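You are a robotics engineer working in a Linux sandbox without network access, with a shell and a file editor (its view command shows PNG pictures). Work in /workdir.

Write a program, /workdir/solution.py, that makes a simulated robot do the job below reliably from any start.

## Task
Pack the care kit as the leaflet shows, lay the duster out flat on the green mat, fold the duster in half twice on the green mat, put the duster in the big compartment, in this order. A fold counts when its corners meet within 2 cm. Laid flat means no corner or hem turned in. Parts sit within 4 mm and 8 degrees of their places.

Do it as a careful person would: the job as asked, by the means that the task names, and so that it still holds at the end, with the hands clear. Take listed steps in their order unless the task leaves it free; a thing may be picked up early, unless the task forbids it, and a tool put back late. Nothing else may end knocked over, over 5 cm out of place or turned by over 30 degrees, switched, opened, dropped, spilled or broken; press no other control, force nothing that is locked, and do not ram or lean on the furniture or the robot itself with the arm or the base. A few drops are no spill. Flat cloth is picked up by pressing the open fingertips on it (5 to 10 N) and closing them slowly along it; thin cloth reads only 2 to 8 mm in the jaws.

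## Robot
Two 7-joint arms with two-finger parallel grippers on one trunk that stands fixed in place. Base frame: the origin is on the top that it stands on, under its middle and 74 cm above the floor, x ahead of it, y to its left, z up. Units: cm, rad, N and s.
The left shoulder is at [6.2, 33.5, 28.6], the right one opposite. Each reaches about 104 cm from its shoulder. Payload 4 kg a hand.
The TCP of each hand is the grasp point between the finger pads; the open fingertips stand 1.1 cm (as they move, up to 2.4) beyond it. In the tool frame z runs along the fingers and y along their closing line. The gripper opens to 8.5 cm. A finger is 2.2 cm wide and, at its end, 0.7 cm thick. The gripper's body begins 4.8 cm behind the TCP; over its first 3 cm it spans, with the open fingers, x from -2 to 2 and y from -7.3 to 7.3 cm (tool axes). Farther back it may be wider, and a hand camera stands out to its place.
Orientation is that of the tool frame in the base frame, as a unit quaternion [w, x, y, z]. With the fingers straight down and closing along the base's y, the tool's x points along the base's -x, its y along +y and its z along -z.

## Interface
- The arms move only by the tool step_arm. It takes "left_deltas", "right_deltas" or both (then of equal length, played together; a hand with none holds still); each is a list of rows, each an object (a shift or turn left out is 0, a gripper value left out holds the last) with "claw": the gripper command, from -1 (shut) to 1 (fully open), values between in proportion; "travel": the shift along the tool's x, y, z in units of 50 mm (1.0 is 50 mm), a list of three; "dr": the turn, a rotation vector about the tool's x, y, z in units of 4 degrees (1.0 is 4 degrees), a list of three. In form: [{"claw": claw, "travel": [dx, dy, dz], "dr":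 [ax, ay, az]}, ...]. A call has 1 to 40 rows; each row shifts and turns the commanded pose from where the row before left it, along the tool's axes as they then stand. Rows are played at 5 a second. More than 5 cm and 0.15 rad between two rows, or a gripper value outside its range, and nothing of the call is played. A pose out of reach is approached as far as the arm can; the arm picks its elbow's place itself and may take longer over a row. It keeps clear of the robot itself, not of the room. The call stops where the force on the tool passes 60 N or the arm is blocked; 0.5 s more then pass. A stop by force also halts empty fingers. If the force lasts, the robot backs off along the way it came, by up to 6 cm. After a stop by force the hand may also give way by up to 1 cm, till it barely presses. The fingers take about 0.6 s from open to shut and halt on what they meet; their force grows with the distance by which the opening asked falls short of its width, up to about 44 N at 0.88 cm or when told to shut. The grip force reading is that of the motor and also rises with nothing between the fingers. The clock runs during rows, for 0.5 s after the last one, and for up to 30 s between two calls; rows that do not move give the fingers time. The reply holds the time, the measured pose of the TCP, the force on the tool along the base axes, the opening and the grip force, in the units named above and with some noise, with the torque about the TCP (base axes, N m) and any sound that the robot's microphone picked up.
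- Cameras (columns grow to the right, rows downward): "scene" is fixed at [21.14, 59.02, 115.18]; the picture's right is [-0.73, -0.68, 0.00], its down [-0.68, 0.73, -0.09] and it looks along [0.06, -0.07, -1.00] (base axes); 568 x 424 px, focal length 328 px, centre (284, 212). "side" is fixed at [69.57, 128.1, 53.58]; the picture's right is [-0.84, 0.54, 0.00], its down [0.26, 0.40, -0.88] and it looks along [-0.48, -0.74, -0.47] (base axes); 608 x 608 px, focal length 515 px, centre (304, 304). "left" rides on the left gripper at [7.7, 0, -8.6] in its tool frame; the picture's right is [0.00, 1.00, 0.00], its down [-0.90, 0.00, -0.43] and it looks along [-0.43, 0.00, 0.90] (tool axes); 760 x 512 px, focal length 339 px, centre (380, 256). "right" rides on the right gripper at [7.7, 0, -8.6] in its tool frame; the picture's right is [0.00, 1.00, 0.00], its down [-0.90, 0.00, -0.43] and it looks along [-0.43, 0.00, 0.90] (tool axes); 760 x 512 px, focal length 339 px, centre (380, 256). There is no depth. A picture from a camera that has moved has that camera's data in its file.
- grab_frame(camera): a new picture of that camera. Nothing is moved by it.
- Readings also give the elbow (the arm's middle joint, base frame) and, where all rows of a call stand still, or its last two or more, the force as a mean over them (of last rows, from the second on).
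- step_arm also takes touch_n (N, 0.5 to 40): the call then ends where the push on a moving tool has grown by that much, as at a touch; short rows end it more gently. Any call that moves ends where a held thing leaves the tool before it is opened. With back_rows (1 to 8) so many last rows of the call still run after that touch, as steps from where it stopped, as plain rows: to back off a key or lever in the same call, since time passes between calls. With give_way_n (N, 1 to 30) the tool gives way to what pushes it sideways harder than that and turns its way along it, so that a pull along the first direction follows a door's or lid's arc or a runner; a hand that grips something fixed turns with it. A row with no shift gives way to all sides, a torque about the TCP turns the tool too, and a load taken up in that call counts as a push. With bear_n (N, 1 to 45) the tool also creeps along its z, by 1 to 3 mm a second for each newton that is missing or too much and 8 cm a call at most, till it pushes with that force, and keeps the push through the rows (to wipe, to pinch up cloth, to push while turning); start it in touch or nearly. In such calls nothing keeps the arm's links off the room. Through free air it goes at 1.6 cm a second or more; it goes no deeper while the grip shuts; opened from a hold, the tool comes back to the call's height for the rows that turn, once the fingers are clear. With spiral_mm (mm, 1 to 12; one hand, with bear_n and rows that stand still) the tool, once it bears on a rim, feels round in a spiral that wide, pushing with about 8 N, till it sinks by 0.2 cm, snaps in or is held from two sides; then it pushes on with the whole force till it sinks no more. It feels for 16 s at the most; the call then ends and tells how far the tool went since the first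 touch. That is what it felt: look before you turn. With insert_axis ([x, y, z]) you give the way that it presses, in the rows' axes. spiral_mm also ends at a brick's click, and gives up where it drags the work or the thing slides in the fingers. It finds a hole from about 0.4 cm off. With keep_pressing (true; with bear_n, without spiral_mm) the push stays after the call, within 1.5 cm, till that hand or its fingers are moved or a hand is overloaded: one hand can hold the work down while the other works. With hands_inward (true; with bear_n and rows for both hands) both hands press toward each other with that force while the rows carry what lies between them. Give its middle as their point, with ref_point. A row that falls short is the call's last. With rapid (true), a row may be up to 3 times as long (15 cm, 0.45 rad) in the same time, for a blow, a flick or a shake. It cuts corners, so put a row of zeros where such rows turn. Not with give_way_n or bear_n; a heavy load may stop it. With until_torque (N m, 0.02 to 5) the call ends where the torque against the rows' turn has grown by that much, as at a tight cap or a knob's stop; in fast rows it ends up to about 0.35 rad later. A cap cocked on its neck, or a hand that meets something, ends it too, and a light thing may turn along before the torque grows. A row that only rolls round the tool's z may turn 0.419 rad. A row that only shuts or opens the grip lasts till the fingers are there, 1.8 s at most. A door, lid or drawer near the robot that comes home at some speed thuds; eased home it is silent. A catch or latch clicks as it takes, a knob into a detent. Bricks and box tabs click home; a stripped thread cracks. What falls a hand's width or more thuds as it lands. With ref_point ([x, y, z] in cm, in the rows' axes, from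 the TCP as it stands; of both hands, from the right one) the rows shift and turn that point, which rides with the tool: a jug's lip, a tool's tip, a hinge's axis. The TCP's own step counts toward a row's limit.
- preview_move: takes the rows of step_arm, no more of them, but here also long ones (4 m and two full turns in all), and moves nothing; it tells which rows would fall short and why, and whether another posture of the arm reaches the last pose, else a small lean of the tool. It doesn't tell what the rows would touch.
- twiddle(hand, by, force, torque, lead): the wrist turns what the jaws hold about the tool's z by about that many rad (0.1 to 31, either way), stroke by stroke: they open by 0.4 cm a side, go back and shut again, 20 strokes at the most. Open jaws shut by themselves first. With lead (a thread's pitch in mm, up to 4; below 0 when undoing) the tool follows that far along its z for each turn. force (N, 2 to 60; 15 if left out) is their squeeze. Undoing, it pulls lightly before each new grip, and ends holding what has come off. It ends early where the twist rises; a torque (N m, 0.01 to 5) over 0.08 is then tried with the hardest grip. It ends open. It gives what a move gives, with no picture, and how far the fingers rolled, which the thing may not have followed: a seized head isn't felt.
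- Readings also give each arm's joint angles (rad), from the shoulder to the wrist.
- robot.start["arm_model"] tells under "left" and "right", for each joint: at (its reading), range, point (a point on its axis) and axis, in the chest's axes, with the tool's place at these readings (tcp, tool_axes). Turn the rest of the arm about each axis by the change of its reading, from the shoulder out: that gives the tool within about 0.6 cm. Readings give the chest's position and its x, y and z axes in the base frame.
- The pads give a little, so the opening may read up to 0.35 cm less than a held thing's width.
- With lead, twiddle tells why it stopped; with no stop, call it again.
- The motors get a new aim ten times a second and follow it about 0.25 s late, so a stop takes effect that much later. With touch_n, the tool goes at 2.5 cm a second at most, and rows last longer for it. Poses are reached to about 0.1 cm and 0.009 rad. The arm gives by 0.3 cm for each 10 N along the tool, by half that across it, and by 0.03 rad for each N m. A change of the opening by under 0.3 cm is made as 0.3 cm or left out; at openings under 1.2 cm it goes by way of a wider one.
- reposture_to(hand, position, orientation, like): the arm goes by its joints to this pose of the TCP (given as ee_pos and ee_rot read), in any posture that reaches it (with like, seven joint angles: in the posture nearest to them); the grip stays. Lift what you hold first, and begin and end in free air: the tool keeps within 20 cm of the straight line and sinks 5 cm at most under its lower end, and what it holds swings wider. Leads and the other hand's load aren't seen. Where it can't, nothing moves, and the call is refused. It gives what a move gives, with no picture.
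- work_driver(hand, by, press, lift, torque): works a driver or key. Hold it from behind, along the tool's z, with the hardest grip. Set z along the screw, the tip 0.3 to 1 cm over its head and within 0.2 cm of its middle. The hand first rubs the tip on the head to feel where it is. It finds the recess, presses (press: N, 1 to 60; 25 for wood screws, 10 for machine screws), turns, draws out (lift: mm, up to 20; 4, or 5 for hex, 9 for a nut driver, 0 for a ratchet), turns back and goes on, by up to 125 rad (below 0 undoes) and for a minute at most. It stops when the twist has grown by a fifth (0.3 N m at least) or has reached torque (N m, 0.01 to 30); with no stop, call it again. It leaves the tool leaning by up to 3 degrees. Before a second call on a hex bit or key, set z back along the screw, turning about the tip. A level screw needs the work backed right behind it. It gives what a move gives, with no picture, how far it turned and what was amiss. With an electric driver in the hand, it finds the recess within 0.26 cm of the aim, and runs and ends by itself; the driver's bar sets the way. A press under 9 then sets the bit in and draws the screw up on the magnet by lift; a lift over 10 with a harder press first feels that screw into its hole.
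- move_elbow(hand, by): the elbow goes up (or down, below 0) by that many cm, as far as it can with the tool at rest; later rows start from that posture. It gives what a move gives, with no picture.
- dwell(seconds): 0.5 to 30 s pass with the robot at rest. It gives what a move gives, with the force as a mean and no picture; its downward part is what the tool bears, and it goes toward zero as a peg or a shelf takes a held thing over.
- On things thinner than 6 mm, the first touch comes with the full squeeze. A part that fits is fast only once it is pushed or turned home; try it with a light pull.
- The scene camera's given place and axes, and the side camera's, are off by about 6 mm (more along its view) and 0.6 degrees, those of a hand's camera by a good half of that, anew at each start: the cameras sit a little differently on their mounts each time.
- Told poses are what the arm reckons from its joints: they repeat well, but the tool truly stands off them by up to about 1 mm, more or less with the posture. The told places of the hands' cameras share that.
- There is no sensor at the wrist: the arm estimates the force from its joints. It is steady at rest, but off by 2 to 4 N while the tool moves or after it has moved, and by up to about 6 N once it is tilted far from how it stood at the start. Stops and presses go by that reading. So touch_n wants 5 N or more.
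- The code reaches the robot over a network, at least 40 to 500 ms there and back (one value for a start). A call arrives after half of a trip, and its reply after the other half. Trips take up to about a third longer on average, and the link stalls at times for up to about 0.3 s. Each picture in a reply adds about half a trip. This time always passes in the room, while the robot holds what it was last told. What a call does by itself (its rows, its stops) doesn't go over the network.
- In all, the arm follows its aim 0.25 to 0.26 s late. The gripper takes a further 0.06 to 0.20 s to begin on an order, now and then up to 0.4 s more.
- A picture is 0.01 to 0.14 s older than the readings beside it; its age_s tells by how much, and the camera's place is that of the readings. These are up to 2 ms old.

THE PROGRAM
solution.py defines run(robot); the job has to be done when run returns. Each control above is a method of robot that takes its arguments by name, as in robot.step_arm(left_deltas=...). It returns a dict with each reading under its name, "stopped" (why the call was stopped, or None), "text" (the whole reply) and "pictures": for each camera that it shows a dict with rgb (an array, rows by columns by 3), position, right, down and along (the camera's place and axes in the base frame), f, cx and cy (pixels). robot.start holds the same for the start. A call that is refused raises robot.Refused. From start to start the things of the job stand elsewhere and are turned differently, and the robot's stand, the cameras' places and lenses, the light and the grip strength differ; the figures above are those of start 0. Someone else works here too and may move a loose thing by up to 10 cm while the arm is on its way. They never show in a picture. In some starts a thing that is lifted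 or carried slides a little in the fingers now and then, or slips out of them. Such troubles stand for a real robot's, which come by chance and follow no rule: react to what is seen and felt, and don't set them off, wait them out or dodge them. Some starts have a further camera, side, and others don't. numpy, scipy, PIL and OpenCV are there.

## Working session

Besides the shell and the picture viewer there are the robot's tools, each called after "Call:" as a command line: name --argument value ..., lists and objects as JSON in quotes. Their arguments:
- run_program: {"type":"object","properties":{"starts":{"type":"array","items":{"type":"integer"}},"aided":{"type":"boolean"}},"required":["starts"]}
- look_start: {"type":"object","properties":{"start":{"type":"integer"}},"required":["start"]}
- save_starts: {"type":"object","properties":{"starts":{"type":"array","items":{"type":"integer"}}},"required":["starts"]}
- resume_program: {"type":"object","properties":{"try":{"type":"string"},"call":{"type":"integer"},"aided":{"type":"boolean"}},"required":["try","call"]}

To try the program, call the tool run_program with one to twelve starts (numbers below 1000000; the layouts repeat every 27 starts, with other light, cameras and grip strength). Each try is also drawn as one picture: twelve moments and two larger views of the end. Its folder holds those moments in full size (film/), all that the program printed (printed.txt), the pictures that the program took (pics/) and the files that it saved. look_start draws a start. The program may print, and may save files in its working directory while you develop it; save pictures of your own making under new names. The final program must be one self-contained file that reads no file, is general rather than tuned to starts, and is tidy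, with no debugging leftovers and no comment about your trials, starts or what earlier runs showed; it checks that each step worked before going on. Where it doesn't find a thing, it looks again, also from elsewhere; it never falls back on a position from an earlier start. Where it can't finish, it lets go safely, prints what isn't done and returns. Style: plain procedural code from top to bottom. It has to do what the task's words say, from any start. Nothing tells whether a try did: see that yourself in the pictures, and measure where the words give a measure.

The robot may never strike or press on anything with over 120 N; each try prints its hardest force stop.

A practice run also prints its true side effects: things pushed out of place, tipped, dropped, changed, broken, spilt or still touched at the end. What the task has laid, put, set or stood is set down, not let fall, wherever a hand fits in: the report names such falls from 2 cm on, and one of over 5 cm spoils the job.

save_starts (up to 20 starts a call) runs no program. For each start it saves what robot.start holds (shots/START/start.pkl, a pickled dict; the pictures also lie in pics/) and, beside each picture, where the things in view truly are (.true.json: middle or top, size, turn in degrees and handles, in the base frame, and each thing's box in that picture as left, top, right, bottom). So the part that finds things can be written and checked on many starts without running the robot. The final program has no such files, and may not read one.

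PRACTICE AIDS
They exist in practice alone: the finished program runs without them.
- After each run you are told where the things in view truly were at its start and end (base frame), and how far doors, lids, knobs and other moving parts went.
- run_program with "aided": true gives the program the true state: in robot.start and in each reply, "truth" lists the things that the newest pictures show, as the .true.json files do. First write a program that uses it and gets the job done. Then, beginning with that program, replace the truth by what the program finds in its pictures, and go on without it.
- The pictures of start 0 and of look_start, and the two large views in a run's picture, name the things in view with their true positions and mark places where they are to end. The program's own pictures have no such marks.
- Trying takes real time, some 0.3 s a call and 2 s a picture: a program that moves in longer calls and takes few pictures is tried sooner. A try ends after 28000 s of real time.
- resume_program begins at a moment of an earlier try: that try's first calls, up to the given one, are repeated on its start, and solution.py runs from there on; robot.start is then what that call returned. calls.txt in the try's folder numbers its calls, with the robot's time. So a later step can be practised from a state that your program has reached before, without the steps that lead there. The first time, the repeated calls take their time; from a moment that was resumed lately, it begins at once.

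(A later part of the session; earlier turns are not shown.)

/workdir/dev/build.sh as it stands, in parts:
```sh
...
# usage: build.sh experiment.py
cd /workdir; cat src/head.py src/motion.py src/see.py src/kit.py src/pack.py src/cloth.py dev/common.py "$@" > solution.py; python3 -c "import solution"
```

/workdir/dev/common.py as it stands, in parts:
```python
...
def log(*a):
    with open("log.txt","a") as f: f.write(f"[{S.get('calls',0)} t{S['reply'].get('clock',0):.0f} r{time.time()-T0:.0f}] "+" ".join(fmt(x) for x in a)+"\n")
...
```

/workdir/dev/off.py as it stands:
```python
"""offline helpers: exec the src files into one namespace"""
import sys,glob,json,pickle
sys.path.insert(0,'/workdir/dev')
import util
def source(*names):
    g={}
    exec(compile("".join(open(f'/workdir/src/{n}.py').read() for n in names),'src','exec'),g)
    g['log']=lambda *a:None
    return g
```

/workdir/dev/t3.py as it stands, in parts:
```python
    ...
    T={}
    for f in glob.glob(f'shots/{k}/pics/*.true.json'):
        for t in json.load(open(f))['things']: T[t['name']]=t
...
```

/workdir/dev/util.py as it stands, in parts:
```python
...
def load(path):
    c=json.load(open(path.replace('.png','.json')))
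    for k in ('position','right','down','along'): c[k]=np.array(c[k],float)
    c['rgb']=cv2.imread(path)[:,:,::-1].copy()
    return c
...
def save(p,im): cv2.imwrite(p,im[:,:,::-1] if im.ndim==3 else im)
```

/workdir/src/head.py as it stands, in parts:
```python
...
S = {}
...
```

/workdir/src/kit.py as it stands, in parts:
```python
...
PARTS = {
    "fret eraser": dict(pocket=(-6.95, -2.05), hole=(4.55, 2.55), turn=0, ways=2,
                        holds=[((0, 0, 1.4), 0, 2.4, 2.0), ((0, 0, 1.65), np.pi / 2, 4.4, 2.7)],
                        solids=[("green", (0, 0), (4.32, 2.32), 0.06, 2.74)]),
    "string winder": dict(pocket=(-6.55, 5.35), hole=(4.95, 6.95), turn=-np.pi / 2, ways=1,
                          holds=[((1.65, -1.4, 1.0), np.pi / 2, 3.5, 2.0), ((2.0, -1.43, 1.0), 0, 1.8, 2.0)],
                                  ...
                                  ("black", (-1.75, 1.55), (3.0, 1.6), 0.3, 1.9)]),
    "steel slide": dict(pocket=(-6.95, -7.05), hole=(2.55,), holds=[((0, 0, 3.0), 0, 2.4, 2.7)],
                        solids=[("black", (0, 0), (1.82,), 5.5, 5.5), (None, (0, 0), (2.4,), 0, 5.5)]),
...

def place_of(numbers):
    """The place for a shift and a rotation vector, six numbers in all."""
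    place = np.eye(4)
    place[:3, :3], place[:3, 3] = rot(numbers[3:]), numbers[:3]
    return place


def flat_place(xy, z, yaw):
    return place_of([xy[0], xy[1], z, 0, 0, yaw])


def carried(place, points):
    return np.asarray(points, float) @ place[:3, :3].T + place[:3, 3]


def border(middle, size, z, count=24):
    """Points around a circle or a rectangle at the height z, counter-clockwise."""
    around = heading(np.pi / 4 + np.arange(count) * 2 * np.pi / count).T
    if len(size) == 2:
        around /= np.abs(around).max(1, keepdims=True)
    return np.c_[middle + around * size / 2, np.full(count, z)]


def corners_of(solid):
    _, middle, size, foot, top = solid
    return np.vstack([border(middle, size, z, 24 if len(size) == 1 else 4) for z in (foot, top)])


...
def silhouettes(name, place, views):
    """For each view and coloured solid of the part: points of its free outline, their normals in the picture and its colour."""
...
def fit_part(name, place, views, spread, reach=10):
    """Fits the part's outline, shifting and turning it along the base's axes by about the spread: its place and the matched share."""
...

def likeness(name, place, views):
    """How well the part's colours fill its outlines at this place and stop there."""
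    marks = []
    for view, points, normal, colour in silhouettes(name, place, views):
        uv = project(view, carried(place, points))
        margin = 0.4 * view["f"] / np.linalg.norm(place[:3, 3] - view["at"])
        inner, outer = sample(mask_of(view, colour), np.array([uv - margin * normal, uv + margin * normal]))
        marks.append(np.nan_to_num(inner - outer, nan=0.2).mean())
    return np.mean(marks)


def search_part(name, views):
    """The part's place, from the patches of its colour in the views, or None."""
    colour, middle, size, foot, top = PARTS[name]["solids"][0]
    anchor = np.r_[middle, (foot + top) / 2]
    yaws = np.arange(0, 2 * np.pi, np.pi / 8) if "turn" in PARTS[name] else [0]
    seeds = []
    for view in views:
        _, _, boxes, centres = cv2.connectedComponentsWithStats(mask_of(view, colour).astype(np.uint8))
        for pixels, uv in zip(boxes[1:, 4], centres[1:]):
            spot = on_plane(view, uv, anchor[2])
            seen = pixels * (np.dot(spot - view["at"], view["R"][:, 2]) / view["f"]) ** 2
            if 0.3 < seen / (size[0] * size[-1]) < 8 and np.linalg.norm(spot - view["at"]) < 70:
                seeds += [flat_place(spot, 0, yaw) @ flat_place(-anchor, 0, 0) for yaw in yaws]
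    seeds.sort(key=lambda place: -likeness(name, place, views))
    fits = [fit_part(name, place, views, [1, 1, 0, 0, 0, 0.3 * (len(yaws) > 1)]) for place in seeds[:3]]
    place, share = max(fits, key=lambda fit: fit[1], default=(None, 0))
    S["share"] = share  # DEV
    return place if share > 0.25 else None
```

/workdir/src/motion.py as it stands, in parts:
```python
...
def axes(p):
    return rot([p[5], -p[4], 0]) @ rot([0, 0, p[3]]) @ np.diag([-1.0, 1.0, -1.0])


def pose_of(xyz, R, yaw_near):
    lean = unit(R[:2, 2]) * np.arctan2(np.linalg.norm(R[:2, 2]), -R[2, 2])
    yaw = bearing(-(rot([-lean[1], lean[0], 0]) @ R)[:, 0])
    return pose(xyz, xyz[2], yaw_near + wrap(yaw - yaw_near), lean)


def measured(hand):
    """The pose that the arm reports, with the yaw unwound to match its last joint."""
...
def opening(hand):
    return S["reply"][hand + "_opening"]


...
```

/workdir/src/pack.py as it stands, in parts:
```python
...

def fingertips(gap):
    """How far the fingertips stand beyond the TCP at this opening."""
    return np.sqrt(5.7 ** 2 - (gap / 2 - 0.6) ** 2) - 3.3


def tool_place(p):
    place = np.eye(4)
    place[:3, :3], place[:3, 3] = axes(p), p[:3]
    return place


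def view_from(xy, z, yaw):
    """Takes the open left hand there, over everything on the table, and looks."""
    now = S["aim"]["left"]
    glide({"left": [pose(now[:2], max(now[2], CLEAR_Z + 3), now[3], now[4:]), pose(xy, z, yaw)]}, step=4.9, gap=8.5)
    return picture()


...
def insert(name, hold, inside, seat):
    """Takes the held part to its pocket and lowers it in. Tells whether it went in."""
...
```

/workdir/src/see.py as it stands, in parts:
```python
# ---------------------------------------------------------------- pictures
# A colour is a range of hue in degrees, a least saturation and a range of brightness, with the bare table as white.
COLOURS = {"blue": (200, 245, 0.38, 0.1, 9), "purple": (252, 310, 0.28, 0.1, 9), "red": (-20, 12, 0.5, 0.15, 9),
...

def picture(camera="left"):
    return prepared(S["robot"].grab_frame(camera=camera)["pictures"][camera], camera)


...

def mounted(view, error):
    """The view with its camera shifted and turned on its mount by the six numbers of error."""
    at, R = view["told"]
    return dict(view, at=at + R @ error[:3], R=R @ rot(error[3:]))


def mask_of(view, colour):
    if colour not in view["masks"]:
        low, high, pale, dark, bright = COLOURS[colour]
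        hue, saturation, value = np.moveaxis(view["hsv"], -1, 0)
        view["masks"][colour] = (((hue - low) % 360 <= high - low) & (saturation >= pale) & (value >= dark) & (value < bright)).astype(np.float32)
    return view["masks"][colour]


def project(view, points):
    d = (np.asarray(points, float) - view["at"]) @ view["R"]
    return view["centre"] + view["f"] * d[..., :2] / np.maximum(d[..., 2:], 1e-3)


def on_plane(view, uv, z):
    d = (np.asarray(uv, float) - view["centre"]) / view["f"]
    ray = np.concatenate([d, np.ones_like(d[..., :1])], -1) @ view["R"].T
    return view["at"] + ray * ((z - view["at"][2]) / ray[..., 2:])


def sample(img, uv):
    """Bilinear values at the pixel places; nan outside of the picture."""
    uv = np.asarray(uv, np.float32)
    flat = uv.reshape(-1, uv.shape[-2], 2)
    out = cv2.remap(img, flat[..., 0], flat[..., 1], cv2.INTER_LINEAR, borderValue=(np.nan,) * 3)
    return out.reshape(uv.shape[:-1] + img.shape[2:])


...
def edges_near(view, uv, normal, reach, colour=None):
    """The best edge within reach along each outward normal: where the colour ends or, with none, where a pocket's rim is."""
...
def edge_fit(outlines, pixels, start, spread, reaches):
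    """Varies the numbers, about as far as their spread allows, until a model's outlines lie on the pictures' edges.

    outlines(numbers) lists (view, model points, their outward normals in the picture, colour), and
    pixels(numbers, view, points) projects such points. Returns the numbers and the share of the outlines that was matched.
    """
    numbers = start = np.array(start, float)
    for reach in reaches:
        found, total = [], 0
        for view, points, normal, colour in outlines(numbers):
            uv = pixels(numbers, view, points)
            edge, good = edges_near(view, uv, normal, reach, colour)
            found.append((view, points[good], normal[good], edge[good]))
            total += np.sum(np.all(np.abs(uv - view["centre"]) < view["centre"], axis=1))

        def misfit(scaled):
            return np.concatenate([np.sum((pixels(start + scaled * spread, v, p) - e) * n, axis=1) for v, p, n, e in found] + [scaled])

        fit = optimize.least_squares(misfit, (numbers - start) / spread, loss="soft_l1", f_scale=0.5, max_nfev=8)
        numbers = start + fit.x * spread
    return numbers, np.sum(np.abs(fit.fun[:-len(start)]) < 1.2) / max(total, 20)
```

View /tmp/a.png

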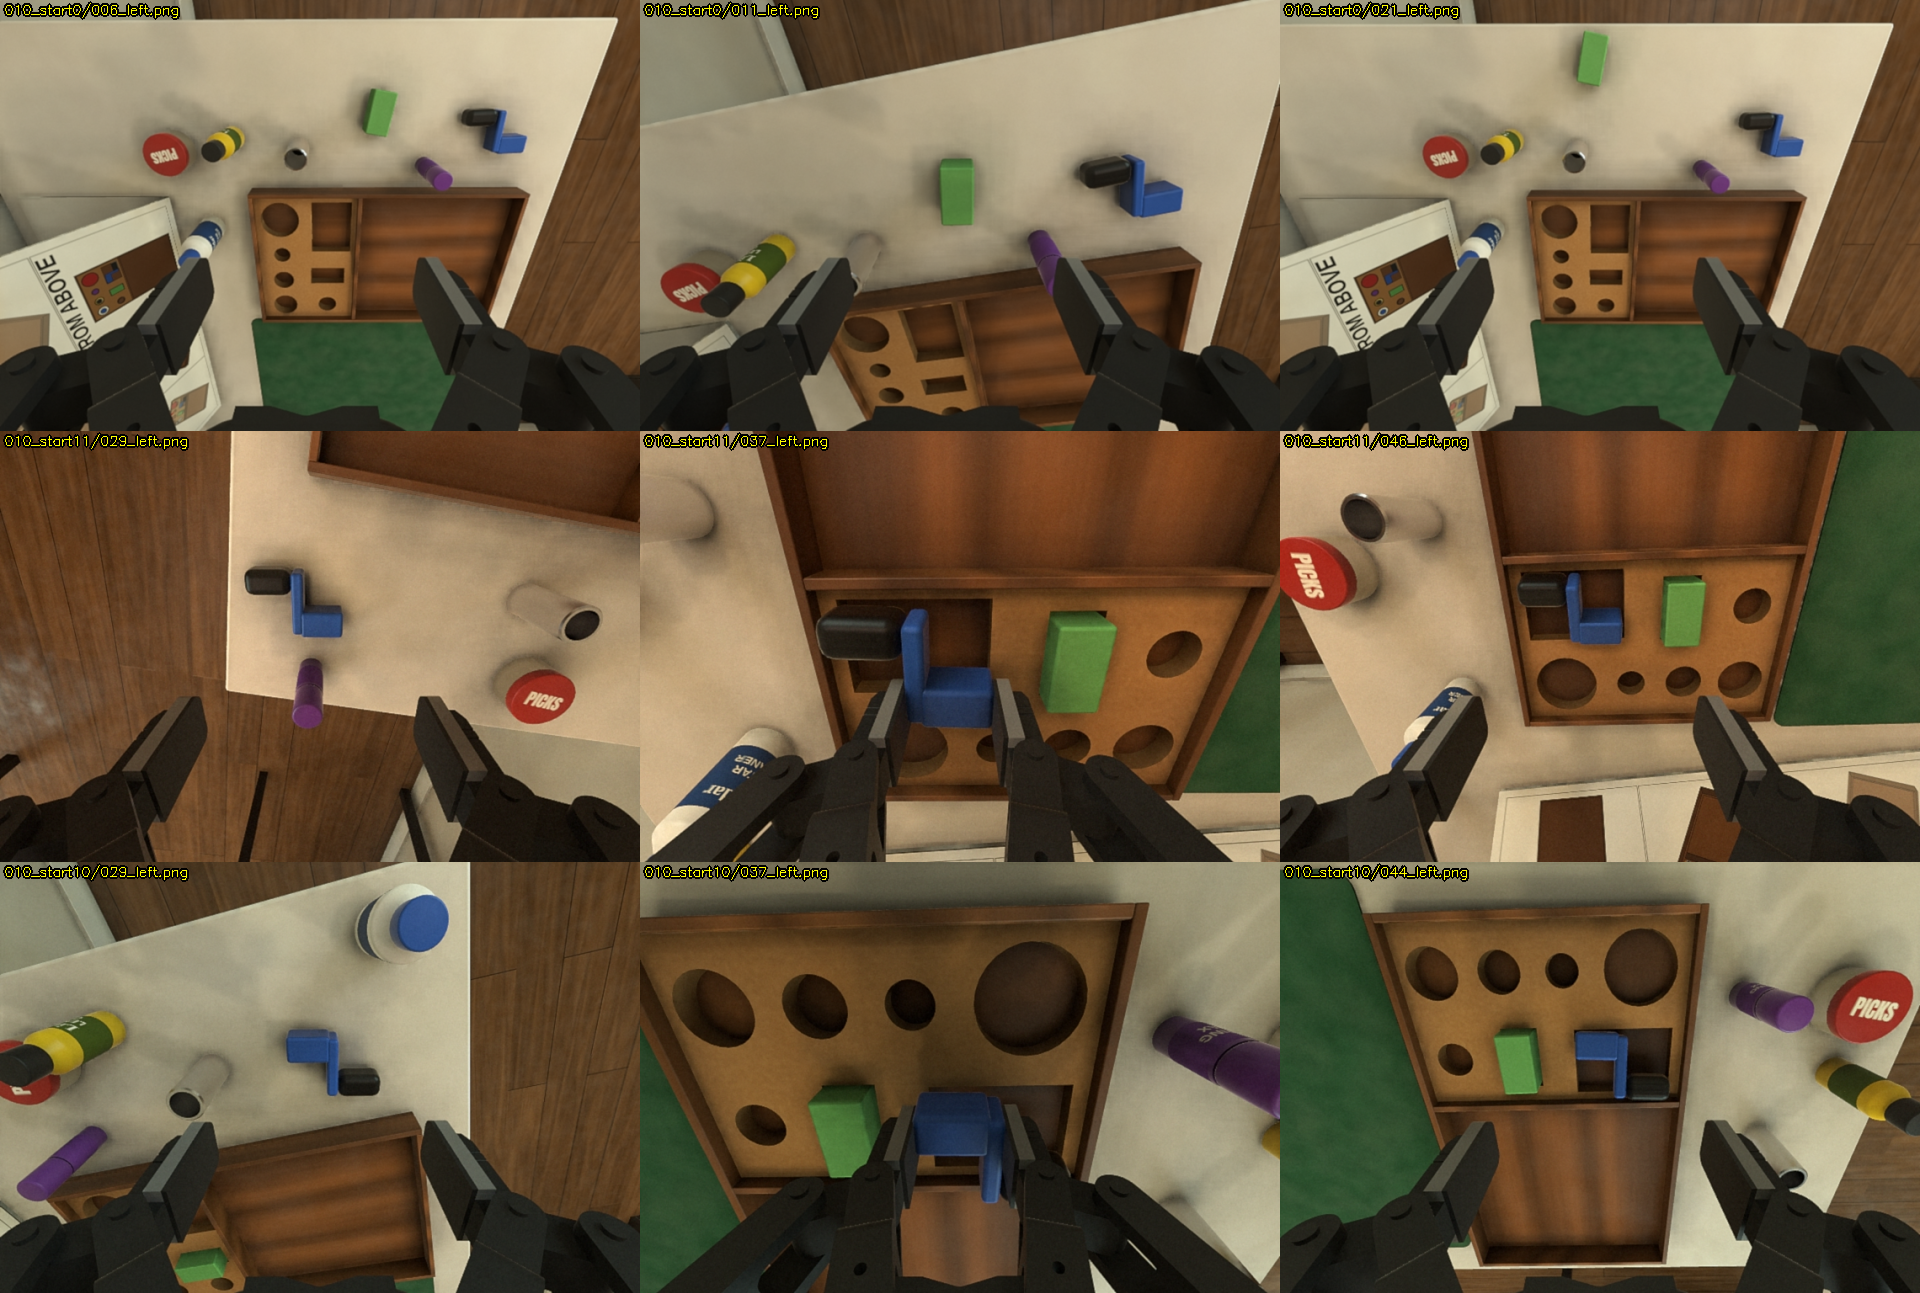

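```bash
cd /workdir && python3 - <<'E'
s=open('src/see.py').read()
a=s.index('def picture('); b=s.index('def mounted(')
s=s[:a]+'''def picture(hand="left"):
    shot = S["robot"].grab_frame(camera=hand)["pictures"][hand]
    keep(shot, hand)  # DEV
    return prepared(shot, hand, tool_place(measured(hand)), opening(hand))


def prepared(shot, camera, tool, gap):
    """A view: the picture with the bare table as white and the fingers blanked out, and its camera's place and axes."""
    rgb = shot["rgb"].astype(np.float32)
    if camera not in S["white"]:
        px = rgb[::4, ::4].reshape(-1, 3) + 1
        pale = px[(px[:, 2] > 0.6 * px[:, 0]) & (px[:, 1] < 1.1 * px[:, 0]) & (px[:, 2] < 1.05 * px[:, 0])]
        S["white"][camera] = np.median(pale[pale.sum(1) > 0.7 * np.percentile(pale.sum(1), 95)], axis=0)
    img = rgb / S["white"][camera]
    told = np.array(shot["position"], float), np.column_stack([shot["right"], shot["down"], shot["along"]])
    view = dict(img=img, hsv=cv2.cvtColor(cv2.GaussianBlur(img, (0, 0), 0.7), cv2.COLOR_RGB2HSV), masks={}, told=told,
                f=shot["f"], centre=np.array([shot["cx"], shot["cy"]]) - 0.5)
    view = mounted(view, S["mount"].get(camera, np.zeros(6)))
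    half, tip = gap / 2, fingertips(gap)
    finger = [(1.25, half, tip + 0.1), (1.25, half + 1, tip + 0.1), (1.4, half, tip - 4), (1.8, half + 3.3, tip - 4.5)]
    knuckle = [(1.8, half, tip - 3.7), (2.2, half + 3.6, tip - 3.7), (2.5, 7.5, -6), (2.5, 0, -6)]
    for spots, side in itertools.product((finger, knuckle), (-1, 1)):
        uv = project(view, carried(tool, [(x * face, y * side, z) for x, y, z in spots for face in (-1, 1)]))
        cv2.fillConvexPoly(img, cv2.convexHull(np.int32(uv)), (np.nan,) * 3)
    return view


'''+s[b:]
s=s.replace('''        view["masks"][colour] = (((hue - low) % 360 <= high - low) & (saturation >= pale) & (value >= dark) & (value < bright)).astype(np.float32)''',
'''        inside = ((hue - low) % 360 <= high - low) & (saturation >= pale) & (saturation <= rich) & (value >= dark) & (value < bright)
        view["masks"][colour] = inside + 0 * view["img"][..., 0]''').replace("low, high, pale, dark, bright =","low, high, pale, rich, dark, bright =")
a=s.index('# A colour'); b=s.index('def picture')
s=s[:a]+'''# A colour is a range of hue in degrees, one of saturation and one of brightness, with the bare table as white.
COLOURS = {"blue": (200, 245, 0.38, 1, 0.08, 9), "purple": (252, 310, 0.28, 1, 0.1, 9), "red": (-20, 12, 0.5, 1, 0.15, 9),
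           "green": (98, 130, 0.33, 1, 0.2, 9), "lemon": (41, 98, 0.4, 1, 0.1, 9), "black": (0, 360, 0, 0.45, 0, 0.33),
           "pale": (0, 360, 0, 0.25, 0.33, 9), "mat": (115, 170, 0.25, 1, 0.08, 0.75)}


'''+s[b:]
s=s.replace('''total += np.sum(np.all(np.abs(uv - view["centre"]) < view["centre"], axis=1))''','''total += np.sum(np.isfinite(sample(view["img"], uv)[:, 0]))''')
open('src/see.py','w').write(s)
# move shared helpers into motion.py
k=open('src/kit.py').read(); p=open('src/pack.py').read(); m=open('src/motion.py').read()
a=k.index('def place_of'); b=k.index('def border'); helpers=k[a:b]; k=k[:a]+k[b:]
a=p.index('def fingertips'); b=p.index('def view_from'); helpers+=p[a:b]; p=p[:a]+p[b:]
m=m.replace('def pose_of(',helpers+'def pose_of(')
a=k.index('def likeness')
k=k[:a]+'''def likeness(name, place, views):
    """How well the part's colours fill its outlines at this place and stop there, from -1 to 1."""
    marks = []
    for view, points, normal, colour in silhouettes(name, place, views):
        uv = project(view, carried(place, points))
        margin = 0.2 * view["f"] / np.linalg.norm(place[:3, 3] - view["at"])
        outer = uv + margin * normal
        around = sample(mask_of(view, "pale"), outer) if PARTS[name].get("hollow") else 1 - sample(mask_of(view, colour), outer)
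        marks.append(sample(mask_of(view, colour), uv - margin * normal) + around - 1)
    marks = np.concatenate(marks)
    return np.nansum(marks) / (np.isfinite(marks).sum() + 8)


def search_part(name, views):
    """The part's place, from the patches of its colour in the views, or None."""
    colour, _, size, foot, top = PARTS[name]["solids"][0]
    anchor = np.r_[PARTS[name].get("patch", (0, 0)), (foot + top) / 2]
    yaws = np.arange(0, 2 * np.pi, np.pi / 12) if "turn" in PARTS[name] else [0]
    seeds = []
    for view in views:
        _, _, boxes, centres = cv2.connectedComponentsWithStats(np.uint8(mask_of(view, colour) > 0))
        for pixels, uv in zip(boxes[1:, 4], centres[1:]):
            spot = on_plane(view, uv, anchor[2])
            seen = pixels * (np.dot(spot - view["at"], view["R"][:, 2]) / view["f"]) ** 2
            if 0.3 < seen / (size[0] * size[-1]) < 8 and np.linalg.norm(spot - view["at"]) < 70:
                seeds += [(flat_place(spot, 0, yaw) @ flat_place(-anchor, 0, 0), view) for yaw in yaws]
    seeds.sort(key=lambda seed: -likeness(name, seed[0], [seed[1]]))
    fits = [fit_part(name, place, views, [1, 1, 0, 0, 0, 0.3 * (len(yaws) > 1)])[0] for place, _ in seeds[:6]]
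    place = max(fits, key=lambda place: likeness(name, place, views), default=None)
    S["share"] = sorted([round(likeness(name, p, views), 2) for p in fits])[::-1]  # DEV
    return place if fits and likeness(name, place, views) > 0.4 else None


'''
k=k.replace('turn=-np.pi / 2, ways=1,','turn=-np.pi / 2, ways=1, patch=(1.3, -0.85),').replace('hole=(2.55,), holds','hole=(2.55,), hollow=True, holds')
open('src/kit.py','w').write(k); open('src/pack.py','w').write(p); open('src/motion.py','w').write(m)
open('dev/common.py','a').write('''def keep(shot,hand):
    import pickle,inspect
    S["nkeep"]=S.get("nkeep",0)+1
    d={k:v for k,v in shot.items() if k!="rgb"}
    d.update(png=cv2.imencode(".png",shot["rgb"])[1],hand=hand,tool=tool_place(measured(hand)),gap=opening(hand),truth=dict(TR),mount=dict(S["mount"]),white=dict(S["white"]),case=S.get("case"),parts=dict(S.get("parts",{})),by=[f.function for f in inspect.stack()[2:5]],mat=S.get("mat"),edge=S.get("edge"))
    pickle.dump(d,open(f"k{S['nkeep']:03d}.pkl","wb"))
''')
open('dev/off.py','a').write('''
import re,numpy as np,cv2
def old_view(G,path,gap=8.5):
    s=util.load(path); R=np.column_stack([s['right'],s['down'],s['along']])
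    Rt=R@np.array([[0,-.9026,-.4305],[1,0,0],[0,-.4305,.9026]]).T
    T=np.eye(4); T[:3,:3]=Rt; T[:3,3]=s['position']-Rt@[7.7,0,-8.6]
    return G['prepared'](s,'left',T,gap)
def run_mount(d):
    v=[float(x) for x in re.findall(r'-?\\d+\\.\\d+',[l for l in open(d+'/log.txt') if 'CASE' in l][0].split('CASE')[1])]
    return np.r_[v[3:6],np.radians(v[6:9])]
def kept(G,path):
    d=pickle.load(open(path,'rb')); d['rgb']=cv2.imdecode(d['png'],1)
    G['S'].update(mount=d['mount'],white=d['white'],case=d['case'],parts=d['parts'],mat=d['mat'],edge=d['edge'])
    return G['prepared'](d,d['hand'],d['tool'],d['gap']),d
def rgb8(v,scale=1):
    im=np.clip(np.nan_to_num(v['img'],nan=.6)*190,0,255).astype(np.uint8)
    return cv2.resize(im,None,fx=scale,fy=scale,interpolation=cv2.INTER_CUBIC)
''')
E
ls runs/010_start0/pics | head -8 | tr '\n' ' '
cat > dev/t4.py <<'E'
import sys,time; sys.path.insert(0,'dev')
from off import *
G=source('head','motion','see','kit'); globals().update(G)
np.set_printoptions(precision=2,suppress=True)
D={}
for k in (0,2,7,10,11,18,19,22):
    d=f'runs/010_start{k}'; S.update(white={},mount={'left':run_mount(d)})
    fs=sorted(glob.glob(d+'/pics/*_left.png'))[1:]
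    views=[old_view(G,f) for f in fs[:3]]
    T={}
    for f in glob.glob(f'shots/{k}/pics/*.true.json'):
        for t in json.load(open(f))['things']: T[t['name']]=t
    line=f'{k:2d}'; t=time.time()
    for n in PARTS:
        p=search_part(n,views); sh=S['share']
        line+=f" | {'--' if p is None else np.hypot(*(p[:2,3]-T[n]['centre'][:2])).round(1)} {sh[0]:.2f}/{max([x for x in sh if x<sh[0]-.05],default=0):.2f}"
        if n=='string winder' and p is not None: D[k]=(views+([old_view(G,fs[6])] if k in (10,11,22) else []),p,T[n])
    print(line,round(time.time()-t,1))
n='string winder'
base=PARTS[n]['solids']; K=list(D)
def setd(q): return [(s[0],np.array(s[1])+q[6*i:2+6*i],np.array(s[2])+q[2+6*i:4+6*i],s[3]+q[4+6*i],s[4]+q[5+6*i]) for i,s in enumerate(base)]
def pl(q,j): return flat_place(np.array(D[K[j]][2]['centre'][:2])+q[18+3*j:20+3*j],0,np.radians(D[K[j]][2]['yaw']+180)+q[20+3*j])
q=np.zeros(18+3*len(K))
for j,k in enumerate(K): q[18+3*j:20+3*j]=D[k][1][:2,3]-D[k][2]['centre'][:2]
for it in range(4):
    so=setd(q); so[1]=so[1][:4]+(so[0][4],); so[2]=so[2][:4]+(min(so[2][4],so[0][4]-.01),); PARTS[n]['solids']=so; E=[]
    for j,k in enumerate(K):
        for v in D[k][0]:
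            sil=silhouettes(n,pl(q,j),[v])
            if len(sil)==3:
              for i,(v,pts,nn,col) in enumerate(sil):
                e,g=edges_near(v,project(v,carried(pl(q,j),pts)),nn,max(2,4-it),col); E.append((j,v,i,e[g],nn[g]))
    def res(q):
        so=setd(q)
        return np.concatenate([(nn@project(v,carried(pl(q,j),corners_of(so[i]))).T).max(1)-(e*nn).sum(1) for j,v,i,e,nn in E]+[q[:18]*3,q[18:]*np.tile([7,7,200],len(K))])
    r=optimize.least_squares(res,q,loss='soft_l1',f_scale=.5,x_scale=1,max_nfev=12); q=r.x
print(np.median(np.abs(r.fun)))
for s in setd(q): print(s[0],s[1],s[2],np.array(s[3:]))
print(q[18:].reshape(-1,3).T*[[1],[1],[57.3]])
ims=[]
for j,k in enumerate(K):
    if k in (10,11,22):
        v=D[k][0][3]; im=rgb8(v,5)
        for _,pts,nn,col in silhouettes(n,pl(q,j),[v]):
            for a in project(v,carried(pl(q,j),pts)): cv2.circle(im,tuple(np.int32((a+.5)*5)),2,(255,255,0),-1)
        c=np.int32(project(v,carried(pl(q,j),[0,0,1]))*5); ims.append(im[c[1]-300:c[1]+300,c[0]-320:c[0]+320])
util.save('/tmp/a.png',np.vstack([np.hstack(ims),cv2.resize(np.hstack([rgb8(D[11][0][3]),rgb8(old_view(G,'runs/010_start11/pics/037_left.png',3.6))]),(1920,647))]))
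E
python3 dev/t4.py
```

```text
000_left.json 000_left.png 000_right.json 000_right.png 000_scene.json 000_scene.png 000_side.json 000_side.png  0 | 0.1 0.78/0.00 | 0.1 0.54/0.10 | 0.2 0.63/0.11 | 0.1 0.74/0.00 | -- 0.09/0.00 | 0.1 0.68/0.00 | 0.2 0.60/0.00 1.4
 2 | 0.1 0.84/0.00 | 0.1 0.55/0.00 | 0.1 0.89/-0.03 | 0.1 0.86/0.00 | 0.0 0.70/0.12 | 0.1 0.77/0.00 | 0.1 0.64/0.00 1.5
 7 | 0.0 0.76/0.00 | 0.1 0.59/0.53 | 0.1 0.59/0.17 | 0.1 0.86/0.00 | 0.1 0.64/0.13 | 0.0 0.77/0.08 | 0.0 0.59/0.19 1.5
10 | 0.1 0.77/0.00 | 0.1 0.64/0.05 | 0.1 0.74/0.24 | 0.1 0.86/0.00 | 0.2 0.67/0.16 | 0.2 0.69/0.50 | 0.1 0.76/0.00 1.6
11 | 0.1 0.68/0.00 | 0.2 0.58/0.00 | 0.0 0.61/0.37 | 0.0 0.78/0.00 | 0.0 0.58/0.10 | 0.1 0.72/0.00 | 0.2 0.66/0.02 1.5
18 | 0.1 0.70/0.00 | 0.1 0.57/0.00 | 0.1 0.69/0.15 | 0.1 0.84/0.00 | 0.1 0.60/0.15 | 0.1 0.64/0.00 | 0.1 0.61/0.17 1.4
19 | 0.2 0.73/0.00 | 0.2 0.56/0.06 | 0.2 0.65/0.25 | 0.1 0.80/0.00 | 0.2 0.62/0.15 | 0.2 0.80/0.00 | 0.1 0.65/0.00 1.4
22 | 0.1 0.72/0.00 | 0.0 0.59/0.13 | 0.1 0.74/0.18 | 0.1 0.81/0.00 | 0.1 0.49/0.13 | 0.0 0.63/0.47 | -- 0.35/0.27 1.5
0.42546446758705514
blue [ 1.89 -1.4 ] [2.86 1.79] [0.18 2.09]
blue [0.17 0.03] [0.72 4.24] [0.27 2.1 ]
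black [-1.79  1.53] [2.89 1.44] [0.31 1.99]
[[ 0.02 -0.07 -0.06  0.06  0.04  0.09  0.14 -0.02]
 [ 0.15 -0.02  0.02  0.08  0.09 -0.03 -0.05 -0.01]
 [ 0.07 -0.1  -0.08 -0.49  0.35 -0.01  0.23 -0.75]]
```

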